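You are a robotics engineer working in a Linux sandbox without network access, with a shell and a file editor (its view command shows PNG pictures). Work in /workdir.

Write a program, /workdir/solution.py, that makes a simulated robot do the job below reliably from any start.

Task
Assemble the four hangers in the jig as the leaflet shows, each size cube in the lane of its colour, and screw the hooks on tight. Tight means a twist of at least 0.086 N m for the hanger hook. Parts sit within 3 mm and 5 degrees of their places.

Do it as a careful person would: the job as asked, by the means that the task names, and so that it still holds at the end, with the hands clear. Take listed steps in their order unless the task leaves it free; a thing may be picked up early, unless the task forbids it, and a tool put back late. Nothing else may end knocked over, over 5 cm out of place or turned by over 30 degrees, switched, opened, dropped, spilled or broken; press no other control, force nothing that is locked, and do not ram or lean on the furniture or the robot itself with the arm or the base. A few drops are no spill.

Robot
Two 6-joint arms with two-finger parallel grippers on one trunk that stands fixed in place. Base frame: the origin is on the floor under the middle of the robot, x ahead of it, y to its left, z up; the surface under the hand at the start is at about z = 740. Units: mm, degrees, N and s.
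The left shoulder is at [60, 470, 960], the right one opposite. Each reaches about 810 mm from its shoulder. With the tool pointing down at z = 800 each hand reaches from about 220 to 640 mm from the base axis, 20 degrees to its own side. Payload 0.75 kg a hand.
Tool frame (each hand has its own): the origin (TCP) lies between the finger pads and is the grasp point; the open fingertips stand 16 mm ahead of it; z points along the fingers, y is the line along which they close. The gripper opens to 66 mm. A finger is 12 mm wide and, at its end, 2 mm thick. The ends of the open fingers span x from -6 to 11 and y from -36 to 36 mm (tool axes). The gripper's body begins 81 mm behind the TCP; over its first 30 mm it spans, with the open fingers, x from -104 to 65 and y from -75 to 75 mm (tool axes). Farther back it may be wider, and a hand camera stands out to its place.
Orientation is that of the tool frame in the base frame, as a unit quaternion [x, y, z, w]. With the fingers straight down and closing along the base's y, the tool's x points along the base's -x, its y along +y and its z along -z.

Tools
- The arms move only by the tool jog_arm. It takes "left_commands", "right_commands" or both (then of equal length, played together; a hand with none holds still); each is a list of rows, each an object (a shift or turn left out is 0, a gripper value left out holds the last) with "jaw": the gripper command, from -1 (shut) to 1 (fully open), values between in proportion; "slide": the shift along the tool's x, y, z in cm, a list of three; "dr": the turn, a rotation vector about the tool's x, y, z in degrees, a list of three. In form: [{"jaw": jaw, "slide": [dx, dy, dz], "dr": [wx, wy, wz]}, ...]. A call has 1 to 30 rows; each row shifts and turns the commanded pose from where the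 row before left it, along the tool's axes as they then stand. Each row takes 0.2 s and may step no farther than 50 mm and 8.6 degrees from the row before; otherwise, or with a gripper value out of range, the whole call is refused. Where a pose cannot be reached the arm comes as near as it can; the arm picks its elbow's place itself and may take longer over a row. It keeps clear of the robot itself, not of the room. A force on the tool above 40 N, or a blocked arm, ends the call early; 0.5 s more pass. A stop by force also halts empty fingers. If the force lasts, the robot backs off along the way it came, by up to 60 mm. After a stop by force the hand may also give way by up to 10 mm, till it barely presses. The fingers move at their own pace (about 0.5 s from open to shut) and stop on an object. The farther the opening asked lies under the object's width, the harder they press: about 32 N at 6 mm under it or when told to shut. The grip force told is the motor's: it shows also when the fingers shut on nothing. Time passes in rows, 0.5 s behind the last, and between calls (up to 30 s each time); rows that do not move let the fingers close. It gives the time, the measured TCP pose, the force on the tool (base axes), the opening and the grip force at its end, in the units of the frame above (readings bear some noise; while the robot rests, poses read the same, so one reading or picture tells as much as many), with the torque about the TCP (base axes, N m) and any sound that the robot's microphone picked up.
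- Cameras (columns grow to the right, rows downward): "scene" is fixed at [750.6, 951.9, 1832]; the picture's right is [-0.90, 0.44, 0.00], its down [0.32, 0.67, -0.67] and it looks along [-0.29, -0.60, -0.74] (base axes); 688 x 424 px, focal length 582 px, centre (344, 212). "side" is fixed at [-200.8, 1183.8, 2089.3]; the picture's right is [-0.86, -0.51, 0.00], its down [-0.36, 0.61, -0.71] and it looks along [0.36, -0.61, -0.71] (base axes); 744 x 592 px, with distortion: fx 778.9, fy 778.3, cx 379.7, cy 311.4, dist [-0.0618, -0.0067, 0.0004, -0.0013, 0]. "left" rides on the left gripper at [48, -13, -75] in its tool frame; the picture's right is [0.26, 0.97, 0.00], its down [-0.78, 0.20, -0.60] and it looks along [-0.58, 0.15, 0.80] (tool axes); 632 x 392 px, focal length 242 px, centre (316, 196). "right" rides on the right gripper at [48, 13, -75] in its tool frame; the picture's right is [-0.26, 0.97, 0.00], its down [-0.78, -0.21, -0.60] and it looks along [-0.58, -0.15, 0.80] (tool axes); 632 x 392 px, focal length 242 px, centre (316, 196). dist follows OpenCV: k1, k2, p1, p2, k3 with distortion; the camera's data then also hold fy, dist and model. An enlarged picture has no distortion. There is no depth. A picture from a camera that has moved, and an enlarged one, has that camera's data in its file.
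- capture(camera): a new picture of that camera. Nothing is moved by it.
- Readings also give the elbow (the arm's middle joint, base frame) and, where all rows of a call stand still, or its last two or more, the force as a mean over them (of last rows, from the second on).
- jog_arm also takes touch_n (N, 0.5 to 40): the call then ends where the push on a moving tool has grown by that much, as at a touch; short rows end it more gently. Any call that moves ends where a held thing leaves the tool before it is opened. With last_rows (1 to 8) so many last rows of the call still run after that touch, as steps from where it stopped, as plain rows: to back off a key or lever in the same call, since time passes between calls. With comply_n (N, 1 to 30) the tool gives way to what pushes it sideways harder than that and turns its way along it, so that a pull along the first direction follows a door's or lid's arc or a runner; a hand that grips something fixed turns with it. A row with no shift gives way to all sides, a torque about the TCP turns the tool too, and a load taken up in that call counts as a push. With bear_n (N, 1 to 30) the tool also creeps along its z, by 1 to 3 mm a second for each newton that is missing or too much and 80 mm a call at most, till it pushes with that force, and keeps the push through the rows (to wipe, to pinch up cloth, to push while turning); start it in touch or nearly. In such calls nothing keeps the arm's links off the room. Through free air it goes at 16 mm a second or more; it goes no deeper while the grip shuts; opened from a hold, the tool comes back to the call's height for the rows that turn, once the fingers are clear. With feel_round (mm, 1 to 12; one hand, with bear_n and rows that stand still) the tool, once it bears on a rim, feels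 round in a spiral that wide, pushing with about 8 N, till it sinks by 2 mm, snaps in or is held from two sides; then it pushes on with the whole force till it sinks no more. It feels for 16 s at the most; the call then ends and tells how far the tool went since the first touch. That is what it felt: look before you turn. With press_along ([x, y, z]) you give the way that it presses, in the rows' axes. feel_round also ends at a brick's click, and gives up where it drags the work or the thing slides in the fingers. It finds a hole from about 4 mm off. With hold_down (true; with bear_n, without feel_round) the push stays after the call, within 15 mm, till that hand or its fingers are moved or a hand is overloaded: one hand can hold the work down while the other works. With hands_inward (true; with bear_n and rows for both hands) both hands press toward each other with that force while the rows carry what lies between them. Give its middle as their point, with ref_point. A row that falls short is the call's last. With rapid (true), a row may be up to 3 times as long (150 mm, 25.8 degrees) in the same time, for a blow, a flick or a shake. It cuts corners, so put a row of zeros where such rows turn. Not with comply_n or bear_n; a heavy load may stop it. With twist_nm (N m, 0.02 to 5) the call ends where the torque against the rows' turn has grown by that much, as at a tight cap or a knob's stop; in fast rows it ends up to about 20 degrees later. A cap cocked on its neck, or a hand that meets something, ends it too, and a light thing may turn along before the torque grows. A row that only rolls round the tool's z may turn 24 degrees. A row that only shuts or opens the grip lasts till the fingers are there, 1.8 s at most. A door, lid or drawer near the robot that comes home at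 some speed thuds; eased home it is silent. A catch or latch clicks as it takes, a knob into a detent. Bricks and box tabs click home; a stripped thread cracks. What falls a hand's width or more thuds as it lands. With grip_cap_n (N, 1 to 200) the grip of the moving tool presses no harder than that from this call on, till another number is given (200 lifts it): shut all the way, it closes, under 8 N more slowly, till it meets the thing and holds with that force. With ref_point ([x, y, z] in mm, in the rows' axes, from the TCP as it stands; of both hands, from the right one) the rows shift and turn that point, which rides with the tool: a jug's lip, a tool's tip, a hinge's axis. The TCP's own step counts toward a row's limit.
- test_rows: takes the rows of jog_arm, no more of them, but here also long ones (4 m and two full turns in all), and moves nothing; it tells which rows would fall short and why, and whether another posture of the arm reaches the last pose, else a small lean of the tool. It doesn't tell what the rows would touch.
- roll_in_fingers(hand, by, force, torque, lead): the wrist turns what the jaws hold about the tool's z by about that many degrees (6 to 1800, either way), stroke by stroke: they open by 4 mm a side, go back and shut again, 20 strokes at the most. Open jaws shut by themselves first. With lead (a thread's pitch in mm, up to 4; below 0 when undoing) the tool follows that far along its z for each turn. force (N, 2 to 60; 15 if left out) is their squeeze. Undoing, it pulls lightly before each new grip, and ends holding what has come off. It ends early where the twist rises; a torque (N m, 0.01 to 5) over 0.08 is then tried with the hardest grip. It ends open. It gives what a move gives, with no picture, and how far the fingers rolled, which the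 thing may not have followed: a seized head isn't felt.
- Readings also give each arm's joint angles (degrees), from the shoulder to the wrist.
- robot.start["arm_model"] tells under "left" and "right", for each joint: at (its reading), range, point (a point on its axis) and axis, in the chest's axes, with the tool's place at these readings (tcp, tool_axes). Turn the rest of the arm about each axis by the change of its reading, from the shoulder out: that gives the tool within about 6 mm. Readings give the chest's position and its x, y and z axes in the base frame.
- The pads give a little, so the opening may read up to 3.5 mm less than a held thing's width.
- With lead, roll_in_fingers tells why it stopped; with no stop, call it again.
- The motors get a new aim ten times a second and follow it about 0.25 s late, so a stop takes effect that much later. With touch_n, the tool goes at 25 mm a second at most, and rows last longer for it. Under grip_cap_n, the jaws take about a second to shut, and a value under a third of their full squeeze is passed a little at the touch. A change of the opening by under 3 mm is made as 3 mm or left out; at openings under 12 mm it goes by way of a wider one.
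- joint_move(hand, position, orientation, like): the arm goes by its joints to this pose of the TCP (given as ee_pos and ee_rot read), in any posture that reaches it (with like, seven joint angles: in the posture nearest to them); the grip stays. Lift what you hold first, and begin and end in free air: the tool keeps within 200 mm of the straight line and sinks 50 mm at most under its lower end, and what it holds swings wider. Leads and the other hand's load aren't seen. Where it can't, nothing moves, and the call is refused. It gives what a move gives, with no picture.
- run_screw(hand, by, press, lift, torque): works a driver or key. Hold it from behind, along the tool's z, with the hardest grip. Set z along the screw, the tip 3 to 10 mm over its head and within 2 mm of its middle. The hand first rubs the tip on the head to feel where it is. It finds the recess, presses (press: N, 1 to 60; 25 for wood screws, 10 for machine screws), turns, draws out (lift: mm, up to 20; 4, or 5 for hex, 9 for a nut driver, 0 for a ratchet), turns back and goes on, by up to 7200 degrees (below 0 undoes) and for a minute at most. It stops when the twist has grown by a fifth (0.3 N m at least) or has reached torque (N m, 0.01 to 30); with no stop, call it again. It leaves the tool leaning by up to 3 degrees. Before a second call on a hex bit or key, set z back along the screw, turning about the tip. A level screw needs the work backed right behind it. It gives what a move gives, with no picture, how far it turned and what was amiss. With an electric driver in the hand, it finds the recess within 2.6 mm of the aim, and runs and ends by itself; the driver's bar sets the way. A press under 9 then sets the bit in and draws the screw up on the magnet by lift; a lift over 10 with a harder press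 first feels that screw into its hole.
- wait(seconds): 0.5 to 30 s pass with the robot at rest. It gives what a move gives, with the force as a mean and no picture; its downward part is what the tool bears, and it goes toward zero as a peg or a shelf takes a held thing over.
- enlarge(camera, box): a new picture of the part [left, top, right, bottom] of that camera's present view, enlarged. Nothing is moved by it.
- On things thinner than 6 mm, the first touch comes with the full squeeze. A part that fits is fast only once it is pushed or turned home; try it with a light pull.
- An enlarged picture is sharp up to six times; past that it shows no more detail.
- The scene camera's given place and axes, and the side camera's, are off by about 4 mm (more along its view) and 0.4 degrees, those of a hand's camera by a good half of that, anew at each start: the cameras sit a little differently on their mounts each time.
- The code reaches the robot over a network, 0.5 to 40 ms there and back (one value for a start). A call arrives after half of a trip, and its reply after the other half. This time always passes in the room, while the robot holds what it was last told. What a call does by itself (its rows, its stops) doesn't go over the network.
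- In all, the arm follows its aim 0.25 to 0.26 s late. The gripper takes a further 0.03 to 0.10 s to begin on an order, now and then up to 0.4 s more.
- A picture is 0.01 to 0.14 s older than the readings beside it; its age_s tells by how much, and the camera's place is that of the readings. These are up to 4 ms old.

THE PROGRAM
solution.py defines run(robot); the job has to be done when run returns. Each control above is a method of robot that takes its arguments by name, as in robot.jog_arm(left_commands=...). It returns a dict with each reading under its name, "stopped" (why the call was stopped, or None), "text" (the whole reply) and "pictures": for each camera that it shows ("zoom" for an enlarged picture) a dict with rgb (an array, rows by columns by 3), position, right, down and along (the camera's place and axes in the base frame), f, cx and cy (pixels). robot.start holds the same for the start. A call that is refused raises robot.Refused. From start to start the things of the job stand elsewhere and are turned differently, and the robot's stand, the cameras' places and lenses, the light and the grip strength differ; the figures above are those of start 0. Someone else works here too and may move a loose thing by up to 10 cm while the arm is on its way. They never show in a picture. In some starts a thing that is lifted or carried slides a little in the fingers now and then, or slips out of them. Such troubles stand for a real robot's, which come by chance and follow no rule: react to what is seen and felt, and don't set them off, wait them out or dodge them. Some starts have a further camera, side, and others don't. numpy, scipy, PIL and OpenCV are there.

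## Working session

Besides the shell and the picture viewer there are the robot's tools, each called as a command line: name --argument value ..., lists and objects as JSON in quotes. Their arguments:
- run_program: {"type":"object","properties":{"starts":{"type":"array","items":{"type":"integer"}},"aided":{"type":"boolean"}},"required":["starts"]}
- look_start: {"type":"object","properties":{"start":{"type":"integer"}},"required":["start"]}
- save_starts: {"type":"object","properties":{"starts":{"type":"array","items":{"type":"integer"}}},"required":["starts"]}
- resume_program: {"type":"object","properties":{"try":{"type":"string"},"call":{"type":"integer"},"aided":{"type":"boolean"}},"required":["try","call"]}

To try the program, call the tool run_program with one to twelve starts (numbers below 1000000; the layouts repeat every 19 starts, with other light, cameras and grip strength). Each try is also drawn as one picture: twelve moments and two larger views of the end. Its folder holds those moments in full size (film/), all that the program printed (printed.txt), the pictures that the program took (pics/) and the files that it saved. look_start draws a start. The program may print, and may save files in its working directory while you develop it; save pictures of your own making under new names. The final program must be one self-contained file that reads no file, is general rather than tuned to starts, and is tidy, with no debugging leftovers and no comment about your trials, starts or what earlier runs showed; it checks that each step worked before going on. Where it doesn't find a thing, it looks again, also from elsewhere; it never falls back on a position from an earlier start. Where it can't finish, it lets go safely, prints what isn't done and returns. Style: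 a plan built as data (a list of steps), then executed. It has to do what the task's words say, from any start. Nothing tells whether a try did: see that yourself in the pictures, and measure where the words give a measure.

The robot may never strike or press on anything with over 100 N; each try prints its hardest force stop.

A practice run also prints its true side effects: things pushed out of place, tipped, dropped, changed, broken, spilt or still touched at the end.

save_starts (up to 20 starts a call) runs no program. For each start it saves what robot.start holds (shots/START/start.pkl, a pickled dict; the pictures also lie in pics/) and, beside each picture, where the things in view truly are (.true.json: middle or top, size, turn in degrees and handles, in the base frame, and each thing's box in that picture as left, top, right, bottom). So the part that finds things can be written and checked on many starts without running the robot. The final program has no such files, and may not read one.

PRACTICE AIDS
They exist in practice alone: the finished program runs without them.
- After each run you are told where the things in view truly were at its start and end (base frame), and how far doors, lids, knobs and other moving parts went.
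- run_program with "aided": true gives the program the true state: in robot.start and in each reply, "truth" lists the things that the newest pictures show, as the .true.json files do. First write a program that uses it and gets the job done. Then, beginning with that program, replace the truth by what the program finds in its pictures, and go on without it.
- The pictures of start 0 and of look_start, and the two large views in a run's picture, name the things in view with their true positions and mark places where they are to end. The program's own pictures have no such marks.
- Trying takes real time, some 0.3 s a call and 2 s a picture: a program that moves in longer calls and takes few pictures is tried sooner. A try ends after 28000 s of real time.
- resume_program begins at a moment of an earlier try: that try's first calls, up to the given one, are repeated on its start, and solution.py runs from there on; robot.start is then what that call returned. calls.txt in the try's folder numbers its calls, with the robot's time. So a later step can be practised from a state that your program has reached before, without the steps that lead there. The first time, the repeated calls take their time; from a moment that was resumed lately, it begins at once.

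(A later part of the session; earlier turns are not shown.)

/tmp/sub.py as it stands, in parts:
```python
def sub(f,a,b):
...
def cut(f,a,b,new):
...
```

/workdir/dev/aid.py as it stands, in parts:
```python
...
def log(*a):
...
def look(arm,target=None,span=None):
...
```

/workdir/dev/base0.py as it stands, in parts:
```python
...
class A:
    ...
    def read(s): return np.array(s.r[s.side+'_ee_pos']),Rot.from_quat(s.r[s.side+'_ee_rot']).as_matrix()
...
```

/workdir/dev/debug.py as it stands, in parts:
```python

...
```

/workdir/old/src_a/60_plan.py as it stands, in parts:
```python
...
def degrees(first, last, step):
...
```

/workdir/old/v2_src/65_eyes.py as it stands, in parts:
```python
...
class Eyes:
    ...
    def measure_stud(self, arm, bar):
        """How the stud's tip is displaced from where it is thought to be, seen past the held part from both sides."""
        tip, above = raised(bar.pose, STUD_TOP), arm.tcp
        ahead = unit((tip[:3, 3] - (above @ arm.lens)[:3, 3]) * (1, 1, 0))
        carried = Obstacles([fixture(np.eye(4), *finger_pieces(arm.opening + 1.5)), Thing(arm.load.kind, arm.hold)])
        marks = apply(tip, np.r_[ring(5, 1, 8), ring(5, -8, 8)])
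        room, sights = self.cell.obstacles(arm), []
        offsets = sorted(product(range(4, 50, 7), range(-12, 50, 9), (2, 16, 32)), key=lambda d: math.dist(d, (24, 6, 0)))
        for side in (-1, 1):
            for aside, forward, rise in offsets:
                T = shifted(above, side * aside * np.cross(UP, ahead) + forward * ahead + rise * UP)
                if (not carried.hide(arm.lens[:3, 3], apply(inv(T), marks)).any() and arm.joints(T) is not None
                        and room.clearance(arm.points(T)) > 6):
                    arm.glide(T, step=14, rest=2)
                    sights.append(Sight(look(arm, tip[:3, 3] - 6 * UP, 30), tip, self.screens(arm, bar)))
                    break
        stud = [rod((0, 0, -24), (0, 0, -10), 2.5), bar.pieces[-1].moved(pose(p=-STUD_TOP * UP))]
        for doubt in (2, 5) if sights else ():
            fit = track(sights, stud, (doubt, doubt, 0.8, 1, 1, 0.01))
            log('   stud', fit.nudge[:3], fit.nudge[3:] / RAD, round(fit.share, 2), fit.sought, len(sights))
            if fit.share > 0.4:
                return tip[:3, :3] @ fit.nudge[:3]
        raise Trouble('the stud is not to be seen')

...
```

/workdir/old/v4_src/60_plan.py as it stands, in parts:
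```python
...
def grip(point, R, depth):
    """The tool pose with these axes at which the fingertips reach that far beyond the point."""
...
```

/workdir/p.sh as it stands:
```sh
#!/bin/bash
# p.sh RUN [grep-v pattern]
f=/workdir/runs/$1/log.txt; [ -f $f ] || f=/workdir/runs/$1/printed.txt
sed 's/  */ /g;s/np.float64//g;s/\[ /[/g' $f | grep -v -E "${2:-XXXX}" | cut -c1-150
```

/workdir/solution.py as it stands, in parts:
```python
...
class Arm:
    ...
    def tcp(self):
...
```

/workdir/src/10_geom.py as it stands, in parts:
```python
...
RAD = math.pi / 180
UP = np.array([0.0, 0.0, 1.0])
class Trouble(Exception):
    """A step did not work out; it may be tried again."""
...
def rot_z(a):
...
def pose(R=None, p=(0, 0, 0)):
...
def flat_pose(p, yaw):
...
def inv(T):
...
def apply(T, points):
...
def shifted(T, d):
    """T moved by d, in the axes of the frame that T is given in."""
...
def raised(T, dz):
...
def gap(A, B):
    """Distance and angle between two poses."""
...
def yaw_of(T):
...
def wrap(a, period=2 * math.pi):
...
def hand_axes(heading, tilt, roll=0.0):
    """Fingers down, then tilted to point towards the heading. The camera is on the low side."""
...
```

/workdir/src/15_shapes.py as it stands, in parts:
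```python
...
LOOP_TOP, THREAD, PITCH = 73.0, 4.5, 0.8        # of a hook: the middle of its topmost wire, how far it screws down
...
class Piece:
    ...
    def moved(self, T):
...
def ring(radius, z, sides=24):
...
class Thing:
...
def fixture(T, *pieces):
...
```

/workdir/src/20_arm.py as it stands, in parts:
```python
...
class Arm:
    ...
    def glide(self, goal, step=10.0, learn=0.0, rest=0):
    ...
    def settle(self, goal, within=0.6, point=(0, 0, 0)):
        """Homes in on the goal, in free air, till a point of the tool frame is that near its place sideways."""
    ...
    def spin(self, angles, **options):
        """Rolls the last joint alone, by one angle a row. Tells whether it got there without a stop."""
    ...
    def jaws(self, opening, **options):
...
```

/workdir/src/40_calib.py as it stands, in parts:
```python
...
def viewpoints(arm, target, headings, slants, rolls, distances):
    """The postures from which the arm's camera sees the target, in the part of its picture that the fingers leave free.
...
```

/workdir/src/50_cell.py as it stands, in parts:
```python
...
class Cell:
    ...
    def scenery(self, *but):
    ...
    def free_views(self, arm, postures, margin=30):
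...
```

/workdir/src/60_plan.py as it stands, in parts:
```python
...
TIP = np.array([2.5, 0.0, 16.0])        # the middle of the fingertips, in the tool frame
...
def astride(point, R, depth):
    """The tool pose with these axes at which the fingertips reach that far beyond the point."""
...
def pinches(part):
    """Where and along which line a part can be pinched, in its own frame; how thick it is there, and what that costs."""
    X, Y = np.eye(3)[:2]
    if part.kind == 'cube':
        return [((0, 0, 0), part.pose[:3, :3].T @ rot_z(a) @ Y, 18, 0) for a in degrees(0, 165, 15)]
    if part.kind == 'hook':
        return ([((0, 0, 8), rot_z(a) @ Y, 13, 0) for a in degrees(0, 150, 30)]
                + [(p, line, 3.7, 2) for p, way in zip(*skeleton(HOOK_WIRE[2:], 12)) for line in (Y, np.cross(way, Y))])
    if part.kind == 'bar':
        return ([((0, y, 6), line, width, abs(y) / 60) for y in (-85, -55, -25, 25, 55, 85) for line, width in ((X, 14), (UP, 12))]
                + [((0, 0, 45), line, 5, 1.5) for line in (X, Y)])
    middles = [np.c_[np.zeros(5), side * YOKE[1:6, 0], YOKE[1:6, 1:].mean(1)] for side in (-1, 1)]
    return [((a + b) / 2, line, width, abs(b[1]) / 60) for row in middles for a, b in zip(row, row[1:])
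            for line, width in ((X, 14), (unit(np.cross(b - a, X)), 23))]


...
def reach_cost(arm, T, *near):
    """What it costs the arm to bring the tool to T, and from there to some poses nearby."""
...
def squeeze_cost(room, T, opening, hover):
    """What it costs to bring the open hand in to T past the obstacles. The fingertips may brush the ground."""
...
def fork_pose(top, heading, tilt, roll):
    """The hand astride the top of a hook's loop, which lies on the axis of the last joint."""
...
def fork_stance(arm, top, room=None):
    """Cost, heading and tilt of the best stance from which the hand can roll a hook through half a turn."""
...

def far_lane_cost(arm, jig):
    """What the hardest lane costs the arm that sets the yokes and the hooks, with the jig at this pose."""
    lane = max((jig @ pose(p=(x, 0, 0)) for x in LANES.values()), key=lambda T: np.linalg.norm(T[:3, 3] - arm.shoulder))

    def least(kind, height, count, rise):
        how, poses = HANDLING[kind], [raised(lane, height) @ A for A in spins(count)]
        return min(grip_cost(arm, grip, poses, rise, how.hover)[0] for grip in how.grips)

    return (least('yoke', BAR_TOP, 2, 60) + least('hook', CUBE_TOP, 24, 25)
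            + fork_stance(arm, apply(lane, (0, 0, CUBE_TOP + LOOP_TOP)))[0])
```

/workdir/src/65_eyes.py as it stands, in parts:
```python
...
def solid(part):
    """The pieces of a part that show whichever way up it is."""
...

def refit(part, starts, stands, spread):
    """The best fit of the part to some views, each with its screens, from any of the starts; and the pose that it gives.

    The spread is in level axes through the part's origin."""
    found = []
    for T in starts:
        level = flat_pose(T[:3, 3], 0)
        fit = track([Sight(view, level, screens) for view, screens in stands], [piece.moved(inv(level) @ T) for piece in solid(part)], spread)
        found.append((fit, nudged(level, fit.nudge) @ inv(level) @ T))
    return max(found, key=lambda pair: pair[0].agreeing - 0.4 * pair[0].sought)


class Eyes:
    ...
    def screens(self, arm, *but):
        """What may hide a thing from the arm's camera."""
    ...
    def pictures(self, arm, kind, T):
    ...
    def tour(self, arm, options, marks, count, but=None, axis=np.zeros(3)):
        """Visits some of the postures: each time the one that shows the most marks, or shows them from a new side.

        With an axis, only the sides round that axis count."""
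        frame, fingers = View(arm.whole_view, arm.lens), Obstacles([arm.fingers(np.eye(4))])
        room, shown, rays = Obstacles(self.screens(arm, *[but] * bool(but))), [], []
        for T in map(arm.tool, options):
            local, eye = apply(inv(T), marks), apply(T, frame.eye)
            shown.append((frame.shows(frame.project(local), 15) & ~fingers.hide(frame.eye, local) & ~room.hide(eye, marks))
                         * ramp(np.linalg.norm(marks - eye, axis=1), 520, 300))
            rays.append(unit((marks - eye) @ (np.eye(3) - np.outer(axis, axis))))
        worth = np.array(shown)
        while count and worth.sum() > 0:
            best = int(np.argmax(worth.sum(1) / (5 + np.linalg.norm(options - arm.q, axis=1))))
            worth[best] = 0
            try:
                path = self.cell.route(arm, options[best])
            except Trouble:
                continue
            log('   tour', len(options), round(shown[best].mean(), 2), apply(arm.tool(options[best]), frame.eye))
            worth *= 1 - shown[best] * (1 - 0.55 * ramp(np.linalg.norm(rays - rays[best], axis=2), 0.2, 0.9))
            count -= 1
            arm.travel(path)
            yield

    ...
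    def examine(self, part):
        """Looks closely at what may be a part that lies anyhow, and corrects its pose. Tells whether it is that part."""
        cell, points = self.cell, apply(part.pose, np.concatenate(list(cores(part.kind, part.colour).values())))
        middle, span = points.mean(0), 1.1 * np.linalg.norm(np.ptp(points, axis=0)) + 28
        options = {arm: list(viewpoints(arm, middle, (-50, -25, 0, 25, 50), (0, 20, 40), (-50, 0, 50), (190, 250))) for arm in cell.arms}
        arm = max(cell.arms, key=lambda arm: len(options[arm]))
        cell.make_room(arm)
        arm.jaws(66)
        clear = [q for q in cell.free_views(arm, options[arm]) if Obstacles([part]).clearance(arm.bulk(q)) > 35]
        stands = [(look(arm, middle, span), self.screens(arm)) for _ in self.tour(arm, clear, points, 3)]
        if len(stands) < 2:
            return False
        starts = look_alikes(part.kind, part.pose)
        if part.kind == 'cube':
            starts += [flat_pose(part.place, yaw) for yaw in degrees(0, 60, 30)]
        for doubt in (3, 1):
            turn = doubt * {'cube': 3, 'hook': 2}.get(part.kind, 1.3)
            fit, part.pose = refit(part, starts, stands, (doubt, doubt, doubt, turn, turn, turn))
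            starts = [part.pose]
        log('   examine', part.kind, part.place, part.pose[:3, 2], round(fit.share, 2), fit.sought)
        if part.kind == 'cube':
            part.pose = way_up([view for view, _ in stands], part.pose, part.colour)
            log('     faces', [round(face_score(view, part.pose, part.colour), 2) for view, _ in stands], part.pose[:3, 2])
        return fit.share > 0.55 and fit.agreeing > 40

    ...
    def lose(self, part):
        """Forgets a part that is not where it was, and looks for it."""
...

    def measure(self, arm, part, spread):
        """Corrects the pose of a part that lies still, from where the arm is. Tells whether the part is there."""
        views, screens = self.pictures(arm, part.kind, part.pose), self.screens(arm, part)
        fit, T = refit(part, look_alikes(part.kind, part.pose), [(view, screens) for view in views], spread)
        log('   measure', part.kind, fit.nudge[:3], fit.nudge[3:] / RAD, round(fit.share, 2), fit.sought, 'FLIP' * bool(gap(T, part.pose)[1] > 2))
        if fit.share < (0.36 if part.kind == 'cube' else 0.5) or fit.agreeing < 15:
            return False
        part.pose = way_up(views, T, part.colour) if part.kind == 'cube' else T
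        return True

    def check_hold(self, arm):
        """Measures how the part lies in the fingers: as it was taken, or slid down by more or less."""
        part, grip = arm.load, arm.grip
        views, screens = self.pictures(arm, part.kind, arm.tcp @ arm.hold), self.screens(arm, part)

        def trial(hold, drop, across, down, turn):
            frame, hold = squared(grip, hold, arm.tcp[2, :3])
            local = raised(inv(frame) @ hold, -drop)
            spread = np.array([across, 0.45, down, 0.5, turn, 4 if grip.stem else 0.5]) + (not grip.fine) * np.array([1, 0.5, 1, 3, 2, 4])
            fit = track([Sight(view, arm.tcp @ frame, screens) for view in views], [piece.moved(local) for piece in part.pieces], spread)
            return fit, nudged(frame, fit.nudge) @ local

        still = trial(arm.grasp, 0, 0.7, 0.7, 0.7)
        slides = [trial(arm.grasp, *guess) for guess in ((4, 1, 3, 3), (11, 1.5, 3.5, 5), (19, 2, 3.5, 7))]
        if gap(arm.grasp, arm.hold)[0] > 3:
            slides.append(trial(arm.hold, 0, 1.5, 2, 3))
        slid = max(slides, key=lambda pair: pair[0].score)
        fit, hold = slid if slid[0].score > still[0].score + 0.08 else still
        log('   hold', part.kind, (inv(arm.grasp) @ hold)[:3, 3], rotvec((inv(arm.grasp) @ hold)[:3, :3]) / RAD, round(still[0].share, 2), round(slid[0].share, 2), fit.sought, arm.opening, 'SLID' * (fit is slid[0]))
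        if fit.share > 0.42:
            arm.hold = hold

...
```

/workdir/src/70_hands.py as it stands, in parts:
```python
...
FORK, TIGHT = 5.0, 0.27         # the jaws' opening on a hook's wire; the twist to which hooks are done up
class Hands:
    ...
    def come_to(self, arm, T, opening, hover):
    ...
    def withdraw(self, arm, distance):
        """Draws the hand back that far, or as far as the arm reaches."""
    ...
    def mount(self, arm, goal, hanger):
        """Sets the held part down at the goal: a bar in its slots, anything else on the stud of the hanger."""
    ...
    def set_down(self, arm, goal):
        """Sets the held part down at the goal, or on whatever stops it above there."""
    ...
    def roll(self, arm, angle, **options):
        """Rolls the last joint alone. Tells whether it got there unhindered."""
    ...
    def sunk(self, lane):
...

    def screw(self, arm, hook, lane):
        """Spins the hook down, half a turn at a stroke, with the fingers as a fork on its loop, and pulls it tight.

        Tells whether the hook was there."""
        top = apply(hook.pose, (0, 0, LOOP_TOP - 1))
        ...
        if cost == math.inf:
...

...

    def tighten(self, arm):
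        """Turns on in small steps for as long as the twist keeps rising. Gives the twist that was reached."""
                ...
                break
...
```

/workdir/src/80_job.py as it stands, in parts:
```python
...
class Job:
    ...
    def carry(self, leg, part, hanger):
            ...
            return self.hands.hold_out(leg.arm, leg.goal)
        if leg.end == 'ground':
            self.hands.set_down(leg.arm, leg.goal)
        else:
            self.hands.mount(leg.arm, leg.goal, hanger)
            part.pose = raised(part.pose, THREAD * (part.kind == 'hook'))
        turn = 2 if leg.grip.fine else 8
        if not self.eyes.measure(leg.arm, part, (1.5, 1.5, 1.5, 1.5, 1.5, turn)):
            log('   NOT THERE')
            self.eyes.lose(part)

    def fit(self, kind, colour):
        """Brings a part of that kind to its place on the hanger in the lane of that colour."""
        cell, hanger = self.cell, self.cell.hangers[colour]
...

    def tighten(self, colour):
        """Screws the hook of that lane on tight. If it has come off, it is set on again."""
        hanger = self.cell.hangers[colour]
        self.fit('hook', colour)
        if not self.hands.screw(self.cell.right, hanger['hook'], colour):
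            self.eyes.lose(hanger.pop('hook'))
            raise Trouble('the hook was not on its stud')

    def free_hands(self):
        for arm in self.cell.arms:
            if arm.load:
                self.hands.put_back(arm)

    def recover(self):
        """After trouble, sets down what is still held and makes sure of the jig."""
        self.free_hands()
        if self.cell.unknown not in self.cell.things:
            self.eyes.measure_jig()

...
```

```bash
cd /workdir; python3 - <<'P'
exec(open('/tmp/sub.py').read())
sub('src/65_eyes.py','''    def check_hold(self, arm):''','''    def stays(self, arm, part, hanger):
        """Whether a part is still where it has just been fitted. A yoke's outline merges with that of its bar."""
        under = [hanger['bar']] if part.kind == 'yoke' else []
        whole = fixture(part.pose, *solid(part), *[piece.moved(inv(part.pose) @ bar.pose) for bar in under for piece in bar.pieces])
        stands = [(view, self.screens(arm, part, *under)) for view in self.pictures(arm, part.kind, part.pose)]
        fit, T = refit(whole, [part.pose], stands, (1.5, 1.5, 1.5, 1.5, 1.5, 2))
        log('   stays', part.kind, fit.nudge[:3], fit.nudge[3:] / RAD, round(fit.share, 2), fit.sought)
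        return shown(fit, part) and gap(T, part.pose)[0] < 6

    def skew(self, arm, cube):
        """By how much a fitted cube is turned from square, as seen from above past its hook."""
        options = self.cell.free_views(arm, viewpoints(arm, cube.place, (-40, 0, 40), (10, 22, 34), (-50, 0, 50), (190, 240)))
        starts, angles = [cube.pose @ pose(rot_z(angle)) for angle in degrees(-36, 36, 12)], []
        for _ in self.tour(arm, options, apply(cube.pose, ring(11, 8, 8)), 4, cube):
            fit, T = refit(cube, starts, [(look(arm, cube.place, 40), self.screens(arm, cube))], (2, 2, 1, 0.5, 0.5, 5))
            angles += [wrap(yaw_of(T) - yaw_of(self.cell.jig.pose), math.pi / 2)] * (fit.share > 0.5 and fit.agreeing > 30)
            log('   skew', round(wrap(yaw_of(T) - yaw_of(self.cell.jig.pose), math.pi / 2) / RAD, 1), round(fit.share, 2), fit.sought)
            if len(angles) == 2 and np.ptp(angles) < 1.5 * RAD:
                break
        if not angles:
            raise Trouble('the cube is not to be seen under its hook')
        return np.median(angles)

    def check_hold(self, arm):''')
sub('src/65_eyes.py',"""        if fit.share < (0.36 if part.kind == 'cube' else 0.5) or fit.agreeing < 15:
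            return False""","""        if not shown(fit, part):
            return False""")
sub('src/65_eyes.py','''def refit(part,''','''def shown(fit, part):
    """Whether enough of the outline is found for the part to be there."""
    return fit.share > {'cube': 0.36, 'hook': 0.46}.get(part.kind, 0.5) and fit.agreeing > 15


def refit(part,''')
sub('src/65_eyes.py',"return fit.share > 0.55 and fit.agreeing > 40","return fit.share > (0.47 if part.kind == 'hook' else 0.55) and fit.agreeing > 40")
s=open('src/65_eyes.py').read()
s=s.replace("room, shown, rays = Obstacles","room, sights, rays = Obstacles").replace("shown.append(","sights.append(").replace("np.array(shown)","np.array(sights)").replace("shown[best]","sights[best]")
open('src/65_eyes.py','w').write(s)
sub('src/60_plan.py',"@ Y, 18, 0) for a","@ Y, 19.5, 0) for a")
sub('src/60_plan.py','''def far_lane_cost(''','''def side_pinch(arms, cube, room):
    """The arm and the tool pose, from the side, that pinch a cube at this pose under its hook most easily."""
    def cost(arm, T):
        way = [T @ pose(p=-back * UP) for back in (0, 20, 40, 60)]
        return reach_cost(arm, *way) + max(squeeze_cost(room, X, 27, 0) for X in way)

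    poses = [cube @ A @ astride((0, 0, 1), hand_axes(0, side * tilt), 3.5)
             for A in spins(4) for side in (-1, 1) for tilt in degrees(40, 60, 5)]
    options = [(cost(arm, T), arm, T) for arm, T in product(arms, poses)]
    least, arm, T = min(options, key=lambda option: option[0])
    if least == math.inf:
        raise Trouble('there is no room to square the cube')
    return arm, T


def far_lane_cost(''')
cut('src/70_hands.py','    def screw(self, arm, hook, lane):','    def tighten(self, arm):','''    def fork(self, arm, hook, least=-math.pi / 2):
        """Brings the open hand over the hook's loop. Gives heading, tilt and a roll above the least one; None if no hook is there."""
        top = apply(hook.pose, (0, 0, LOOP_TOP - 1))
        cost, heading, tilt = fork_stance(arm, top, self.cell.scenery(hook))
        if cost == math.inf:
            raise Trouble('there is no room to turn the hook')

        def roll_at_wire():
            wire = hand_axes(heading, tilt).T @ hook.pose[:3, 0]
            return least + (math.atan2(wire[1], wire[0]) - least) % math.pi

        self.come_to(arm, fork_pose(top, heading, tilt, roll_at_wire()), 40, 35)
        log('   fork', round(cost, 2), round(heading / RAD), round(tilt / RAD), round(roll_at_wire() / RAD))
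        return (heading, tilt, roll_at_wire()) if self.eyes.measure(arm, hook, (1, 1, 0.7, 1.5, 1.5, 8)) else None

    def note_turn(self, arm, hook, lane, angle):
        """Takes note that the hook has been screwed on by an angle, up to where the fork stands."""
        seat = raised(hook.pose, self.sunk(lane))
        self.turns[lane] += angle / (2 * math.pi)
        hook.pose = flat_pose(seat[:3, 3] - self.sunk(lane) * UP, math.atan2(-arm.tcp[0, 1], arm.tcp[1, 1]))

    def screw(self, arm, hook, lane):
        """Spins the hook down, half a turn at a stroke, with the fingers as a fork on its loop, and pulls it tight.

        Tells whether the hook was there."""
        if not (stance := self.fork(arm, hook)):
            return False
        (heading, tilt, roll), twist = stance, 0.0
        for stroke in range(26):
            if stroke % 4 == 0:
                arm.settle(fork_pose(hook.place + (LOOP_TOP - 0.4) * UP, heading, tilt, roll), 1.0, TIP)
            arm.jaws(FORK)
            start = arm.q[5]
            free = self.roll(arm, math.pi / 2 - roll, twist_nm=0.12)
            twist = arm.twist
            if not free or stroke > 12:
                log('   stroke', stroke, free, round(arm.q[5] / RAD), round(twist, 2), arm.opening, arm.force)
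            if not free or twist > 0.12:
                twist = self.tighten(arm)
            roll += (arm.q[5] - start) * arm.sense
            self.note_turn(arm, hook, lane, (arm.q[5] - start) * arm.sense)
            arm.jaws(66)
            if twist > TIGHT:
                break
            if roll > math.pi / 2 - 0.1:
                self.roll(arm, -math.pi)
                roll -= math.pi
        self.withdraw(arm, 35)
        log('   turns', self.turns[lane], 'twist', twist)
        if twist <= TIGHT or self.sunk(lane) < 0.85 * THREAD:
            raise Trouble('the hook does not get tight' if twist <= TIGHT else 'the hook sticks before it is down')
        return True

    def slacken(self, arm, hook, lane):
        """Undoes the hook by an eighth of a turn, which frees the cube under it."""
        if stance := self.fork(arm, hook, -math.pi / 4):
            arm.settle(fork_pose(hook.place + (LOOP_TOP - 0.4) * UP, *stance), 1.0, TIP)
            arm.jaws(FORK)
            arm.spin([-9 * RAD] * 5)
            self.note_turn(arm, hook, lane, -45 * RAD)
            arm.jaws(66)
            self.withdraw(arm, 35)

    def square(self, cube, angle):
        """Turns a cube on its stud to that angle from its ideal pose, by a pinch from the side."""
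        arm, T = side_pinch(self.cell.arms, cube.pose @ pose(rot_z(angle)), self.cell.scenery(cube))
        self.come_to(arm, T @ pose(p=-60 * UP), 27, 0)
        seen = Thing('cube', cube.pose, cube.colour)
        self.eyes.measure(arm, seen, (1.5, 1.5, 0.7, 0.3, 0.3, 6), cube)
        T = shifted(T, seen.place - cube.place)
        arm.glide(T @ pose(p=-16 * UP), learn=0.5, rest=1)
        arm.settle(T, 0.8, TIP)
        arm.jaws(0)
        log('   pinch', arm.side, T[:3, 2], arm.opening)
        arm.jaws(27)
        arm.glide(T @ pose(p=-60 * UP), rest=1)

''')
sub('src/65_eyes.py','''    def measure(self, arm, part, spread):''','''    def measure(self, arm, part, spread, *but):''')
sub('src/65_eyes.py',"views, screens = self.pictures(arm, part.kind, part.pose), self.screens(arm, part)\n        fit, T = refit(part, look_alikes","views, screens = self.pictures(arm, part.kind, part.pose), self.screens(arm, part, *but)\n        fit, T = refit(part, look_alikes")
cut('src/80_job.py',"        if leg.end == 'ground':\n            self.hands.set_down","    def fit(self",'''        if leg.end == 'ground':
            self.hands.set_down(leg.arm, leg.goal)
            there = self.eyes.measure(leg.arm, part, (1.5, 1.5, 1.5, 1.5, 1.5, 2 if leg.grip.fine else 8))
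        else:
            self.hands.mount(leg.arm, leg.goal, hanger)
            part.pose = raised(part.pose, THREAD * (part.kind == 'hook'))
            there = self.eyes.stays(leg.arm, part, hanger)
        if not there:
            log('   NOT THERE')
            self.eyes.lose(part)

''')
cut('src/80_job.py',"    def tighten(self, colour):","    def free_hands",'''    def tighten(self, colour):
        """Screws the hook of that lane on tight, with the cube square under it. A hook that has come off is set on again."""
        arm, hanger, lead = self.cell.right, self.cell.hangers[colour], 0.0
        self.fit('hook', colour)
        for tries_left in reversed(range(4)):
            if not self.hands.screw(arm, hanger['hook'], colour):
                self.eyes.lose(hanger.pop('hook'))
                raise Trouble('the hook was not on its stud')
            skew = self.eyes.skew(arm, hanger['cube'])
            if abs(skew) < (3 if tries_left > 1 else 4) * RAD:
                return
            if tries_left:
                lead = np.clip(lead - 0.7 * skew, -6 * RAD, 6 * RAD) * (tries_left < 3)
                self.hands.slacken(arm, hanger['hook'], colour)
                self.hands.square(hanger['cube'], lead)
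        raise Trouble('the cube does not stay square')

''')
P
./p.sh 042_start100 | awk '$2>=372 && $2<=424' | grep -v tour | cut -c1-130; grep -n "def viewpoints" -A14 src/40_calib.py
```

```text
 534 374 f229 hold yoke [-1.16 1.34 1.47] [3.02 1.25 0.54] 0.52 0.56 413 13.1 SLID
 544 378 f233 hold yoke [-0.94 1.16 1.79] [0.24 0.78 0.37] 0.72 0.72 356 13.1 
 548 382 f233 pair 58 0.11 [11.49 53.7 ]
 548 382 f234 stud [-0.26 0.29 -0.96] [0.56 0.14 0. ] 0.78 246 2
 551 385 f238 hold yoke [-0.77 1.43 1.66] [0.25 0.62 0.37] 0.68 0.54 368 13.1 
 554 387 f238 peck [0. 0.] [0.32 0.16] [-1.47 -2.58 -10.5 ] [-0.3 -3.5 -0.5]
 557 390 f238 down 6.1 [-0.26 -0.94 12.42] [-1. -0.8 8.8]
 558 393 f242 hold yoke [0.09 0.2 1.14] [0.26 -0.31 -0.07] 0.53 0.56 431 12.9 
 558 393 f242 SHORT [-1.76 -1.23 12.39]
 558 395 f246 hold yoke [0.11 0.16 1.13] [0.28 -0.33 -0.07] 0.52 0.55 435 12.9 
 570 400 f248 jig seen [0.47 0.47 -0.42] [-0. -0.02 0.06] 0.68 38
 576 402 f250 jig seen [0.68 -0.93 0.55] [0.04 -0.04 -0.1 ] 0.78 57
 578 406 f252 jig seen [0.32 0.58 0.53] [0.03 -0.03 -0.25] 0.73 61
 578 408 f253 watch [-2.14 1.88 6.03] [-0. 0.51 0.21] 0.71 683
 586 416 f255 jig seen [-0.12 0.54 0.22] [0.01 -0.03 -0.06] 0.76 44
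 587 418 f257 jig seen [-0.14 0.49 0.56] [0.01 -0.07 -0.12] 0.67 47
 590 420 f259 jig seen [0.39 1.04 -0.49] [0.01 -0.02 0.36] 0.59 38
 592 422 f261 jig seen [-0.08 1. 0.39] [0.01 -0.02 -0.19] 0.62 34
 592 422 f261 TROUBLE the jig is not to be seen
46:def viewpoints(arm, target, headings, slants, rolls, distances):
47-    """The postures from which the arm's camera sees the target, in the part of its picture that the fingers leave free.
48-
49-    Angles are in degrees: headings count from the shoulder's bearing, slants from straight down."""
50-    for heading, slant, roll, distance in product(headings, slants, rolls, distances):
51-        R = rot_z(arm.bearing(target) + heading * RAD) @ rot_y(math.pi - slant * RAD) @ rot_z((roll + 90) * RAD)
52-        q = arm.joints(pose(R @ rot_x(-14 * RAD), target - distance * R[:, 2]) @ inv(arm.lens))
53-        if q is not None:
54-            yield q
```

```bash
cd /workdir; grep -H -E "SHORT|STUCK" runs/036*/log.txt runs/042*/log.txt | sed 's/  */ /g;s/runs.//;s/.log.txt//' | grep -v -E "102|104|113" | cut -c1-80; grep -h TROUBLE runs/036*/log.txt runs/042*/log.txt | sed 's/.*TROUBLE //;s/[0-9.]\+/N/g' | cut -c1-70 | sort | uniq -c | sort -rn
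```

```text
036_start1: 329 254 f148 SHORT [ 5.56 -0.28 -6.56]
036_start11: 223 158 f103 SHORT [23.12 2.15 -9.93]
036_start11: 351 272 f163 STUCK
036_start15: 166 118 f110 SHORT [1.78 0.17 9.23]
036_start15: 359 288 f188 STUCK
036_start15: 497 394 f239 SHORT [0.68 1.62 4.46]
036_start15: 581 463 f273 SHORT [ 1.56 -0.84 5.3 ]
036_start15: 606 486 f287 STUCK
036_start4: 340 250 f146 SHORT [ 9.31 -1.3 -7.47]
036_start4: 480 366 f206 SHORT [1.11 0.25 4.87]
042_start100: 558 393 f242 SHORT [-1.76 -1.23 12.39]
042_start108: 228 123 f103 SHORT [17.77 -5.12 -5.2 ]
042_start108: 287 169 f124 STUCK
042_start108: 494 341 f209 STUCK
042_start111: 684 487 f291 SHORT [-0.66 1.33 5.88]
042_start111: 930 683 f392 SHORT [ 0.73 -0.49 4.74]
042_start111: 966 710 f409 STUCK
042_start111: 991 733 f423 STUCK
042_start111: 1014 757 f438 STUCK
042_start95: 517 356 f224 SHORT [0.04 0.56 6.39]
042_start95: 648 490 f292 SHORT [ 4.44 0.62 15.87]
042_start95: 673 516 f308 STUCK
042_start95: 692 540 f323 STUCK
042_start95: 710 563 f338 STUCK
042_start98: 572 410 f234 SHORT [0.26 0.59 8.43]
042_start98: 609 437 f248 STUCK
042_start98: 634 461 f263 STUCK
042_start98: 659 488 f277 STUCK
     44 the right arm does not reach
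     42 row N steps farther than a row can; nothing moved
     35 no clear way for the right arm
     33 injected drop
     26 the right arm was stopped: stopped in row N (right hand): the force on
     17 no grip takes the yoke to its place
     12 no grip takes the bar to its place
     10 the yoke slipped out of the fingers
     10 the bar slipped out of the fingers
      9 the cube lies another way round
      8 cube_yellow the left arm does not reach
      7 the cube slipped out of the fingers
      6 no grip takes the cube to its place
      5 the yoke has slid in the fingers
      5 the hook slipped out of the fingers
      4 cube_green no clear way for the left arm
      3 the jig is not to be seen
      3 the hook lies another way round
      3 the cube was not where it had been
      2 the jaws shut to N mm, not on the cube
      2 the bar is not to be seen over the jig
      2 cube_yellow the cube has slid in the fingers
      2 cube_red the cube is out of reach
      1 yoke_green the yoke slipped out of the fingers
      1 yoke_green the right arm was stopped: stopped in row N (right hand): t
      1 the yoke was not where it had been
      1 the yoke does not go into its place
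      1 the stud is not to be seen
      1 the left arm was stopped: stopped in row N (left hand): the force on t
      1 the hook was not where it had been
      1 the bar has slid in the fingers
      1 hook_yellow the hook does not go into its place
      1 hook_red the hook does not go into its place
      1 cube_red the left arm was stopped: stopped in row N (left hand): the h
      1 cube_red the cube slipped out of the fingers
      1 bar_red the bar is not to be seen over the jig
      1 bar_green the bar is not to be seen over the jig
```

```bash
cd /workdir; ./p.sh 042_start111 | awk '$2>=676 && $2<=800' | grep -v -E "tour|jig seen|hold" | cut -c1-110; ./p.sh 042_start98 | awk '$2>=404 && $2<=520' | grep -v -E "tour|jig seen|hold" | cut -c1-110
```

```text
 927 678 f387 down 7.3 [0.4 0.38 8.97] [0.2 -1.4 3.9]
 928 679 f387 down -0.0 [0.79 -0.82 5.14] [-0.2 -2.3 9.7]
 930 680 f387 down -3 [0.9 -0.71 4.94] [-3.6 -5.7 16.5]
 930 683 f392 SHORT [0.73 -0.49 4.74]
 953 698 f404 watch [-2.14 -3.6 7.29] [-0.07 -1.89 -0.85] 0.55 666
 966 710 f409 watch [0.02 5.58 -5.08] [3.49 2.51 1.36] 0.66 803
 966 710 f409 half [2.21 -122.88 0.98] [-5.56 126.6 15.06]
 966 710 f409 STUCK
 978 722 f418 watch [-2.18 0.11 3.2 ] [-0.86 0.3 -0.38] 0.67 718
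 991 733 f423 watch [1.44 -2.07 -3.4 ] [-1.73 -0.34 0.08] 0.69 771
 991 733 f423 half [0.2 -125.82 8.5 ] [0.47 124.1 2.16]
 991 733 f423 STUCK
 1002 745 f433 watch [-1.9 0.96 -1.67] [-1.8 0.79 -0.34] 0.6 778
 1014 757 f438 watch [1.18 -1.68 -2.38] [-1.62 0.2 0.36] 0.7 652
 1014 757 f438 half [-0.24 -125.89 9.05] [0.08 124.02 2.17]
 1014 757 f438 STUCK
 1024 764 f443 pair 88 0.06 [50.64 35.83]
 1024 764 f444 stud [0.97 -0.87 -1.75] [0.25 0.06 -0. ] 0.79 199 2
 1029 769 f449 peck [0. 0.] [-0.26 -0.41] [-0.05 -0.21 -5.97] [1.3 0.3 1.5]
 1033 773 f449 down 4.4 [0.53 0.24 6.1 ] [0.8 2. 3. ]
 1034 774 f449 down -2.9 [0.93 0.52 1.05] [-0.2 0.2 7.1]
 1038 779 f450 measure yoke [-0.22 1.03 1.1 ] [-1.22 0.77 0.13] 0.82 505 
 1038 779 f450 cube blue: left from [442.08 354.86 748.01] to [286.41 -35.05 748. ] ground tilt 10 10 cost 3.1
 1061 783 f451 measure cube [0.04 -0.49 -0.91] [-0.12 -0.18 0.22] 0.8 155 
 1063 785 f452 measure cube [-0.56 -0.02 -0.5 ] [-0.13 -0.15 0.32] 0.85 155 
 1075 793 f460 down 8.3 [0.5 -0.83 9.39] [0.3 -0.8 2.1]
 1076 794 f460 down 0.4 [0.04 0.29 -0.02] [0.1 -0.3 1.7]
 1077 795 f460 down -4.0 [0.94 -1.47 -0.49] [-0.4 0.6 5.5]
 1081 799 f461 measure cube [1.59 -3.79 -1.31] [-0.17 -0.72 0.79] 0.81 152 
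 1081 799 f461 cube blue: right from [287.99 -38.84 748.12] to [579.51 -114.11 844.2 ] place tilt 20 20 cost 1
 568 404 f230 down 19.7 [2.93 0.33 23.32] [0.4 0.1 0.4]
 570 406 f230 down 5.4 [0.66 0.5 7.92] [-6.5 6.7 5.4]
 571 407 f230 down -1.1 [0.8 0.39 7.51] [-9.8 8.5 10.1]
 572 410 f234 SHORT [0.26 0.59 8.43]
 591 423 f243 watch [0.52 -0.17 3.93] [-0.4 -0.2 -0.1] 0.63 862
 609 437 f248 watch [-0.43 -0.73 -4.8 ] [-1. 0.06 -0.18] 0.66 1067
 609 437 f248 half [0.18 -125.05 12.5 ] [-0.73 124.94 12.1 ]
 609 437 f248 STUCK
 620 449 f257 watch [-0.74 -1.7 1.38] [-0.32 0.22 0.04] 0.47 1153
 620 449 f258 watch [-0.6 -0.17 5.32] [-0.15 0.22 0.05] 0.53 1164
 634 461 f263 watch [1.54 -0.55 -6.25] [-1.26 -0.68 -0.97] 0.73 730
 634 461 f263 half [-0.92 -125.23 12.55] [1.61 124.75 10.83]
 634 461 f263 STUCK
 645 474 f272 watch [-0.86 0.17 0.94] [-0.44 0.07 0.05] 0.51 1022
 659 488 f277 watch [0.43 -0.77 -0.71] [-0.61 -0.47 0.39] 0.59 1072
 659 488 f277 half [0.97 -124.83 14.09] [-0.39 125.16 15.27]
 659 488 f277 STUCK
 666 495 f281 pair 38 0.03 [18. 48.7]
 666 495 f282 stud [-0.51 8.8 -1.7 ] [1.03 -0.32 -0. ] 0.83 253 2
 671 500 f286 peck [0. 0.] [0.44 -0.08] [2.71 -0.59 2.12] [-0.6 1.5 3.7]
 675 505 f286 peck [-0.5 0.25] [0.28 0.51] [0.74 0.51 1.46] [-4.4 3.1 4.2]
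 680 511 f286 peck [-0.5 -1. ] [-0.13 -0.8 ] [-0.24 -1. 1.42] [-3.4 1.9 1.9]
 684 517 f286 peck [-1. 1.25] [-1.25 1.51] [-0.27 1.65 0.93] [-2.4 1.8 4.1]
 687 520 f286 peck [-1.5 -0.25] [-1.46 0.33] [-0.66 -0.22 1.55] [-5.1 3.2 3.3]
```

```bash
cd /workdir; ls; wc -l src/*.py dev/*.py; cat mk.sh; ls runs | tail -20
```

```text
__pycache__
dev
dump.py
ev.sh
mk.sh
mont.py
old
p.sh
pics
runs
shots
solution.py
src
start0
   150 src/10_geom.py
   189 src/15_shapes.py
   222 src/20_arm.py
   233 src/30_sight.py
   176 src/35_find.py
   114 src/36_strays.py
    54 src/40_calib.py
   171 src/50_cell.py
   268 src/60_plan.py
   403 src/65_eyes.py
   373 src/70_hands.py
   203 src/80_job.py
    38 dev/aid.py
    83 dev/aided.py
    71 dev/arm1.py
    41 dev/base0.py
    19 dev/cam0.py
    24 dev/debug.py
    32 dev/drops.py
    60 dev/full.py
    28 dev/kin0.py
   119 dev/lib.py
    66 dev/model.py
    33 dev/obs.py
    19 dev/plot.py
    79 dev/pnp0.py
     5 dev/probe1.py
    11 dev/probe10.py
    17 dev/probe11.py
    74 dev/probe2.py
    39 dev/probe3.py
    22 dev/probe4.py
    17 dev/probe5.py
    31 dev/probe6.py
     9 dev/probe7.py
     4 dev/probe8.py
    15 dev/probe9.py
    17 dev/stats.py
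  3529 total
#!/bin/bash
# mk.sh probe [checkpoint-file] [last step]
cd /workdir; (cat src/*.py dev/debug.py dev/aid.py; echo "RESUME='${2:+/workdir/runs/$2}';STOP='$3'"; cat dev/$1.py) > solution.py; python3 -m py_compile solution.py
036_start4
037_start11
038_start14
039_start11
040_start11
041_start11
042_start100
042_start101
042_start102
042_start104
042_start108
042_start111
042_start113
042_start95
042_start97
042_start98
043_start108
044_start108
045_start108
046_start108
```

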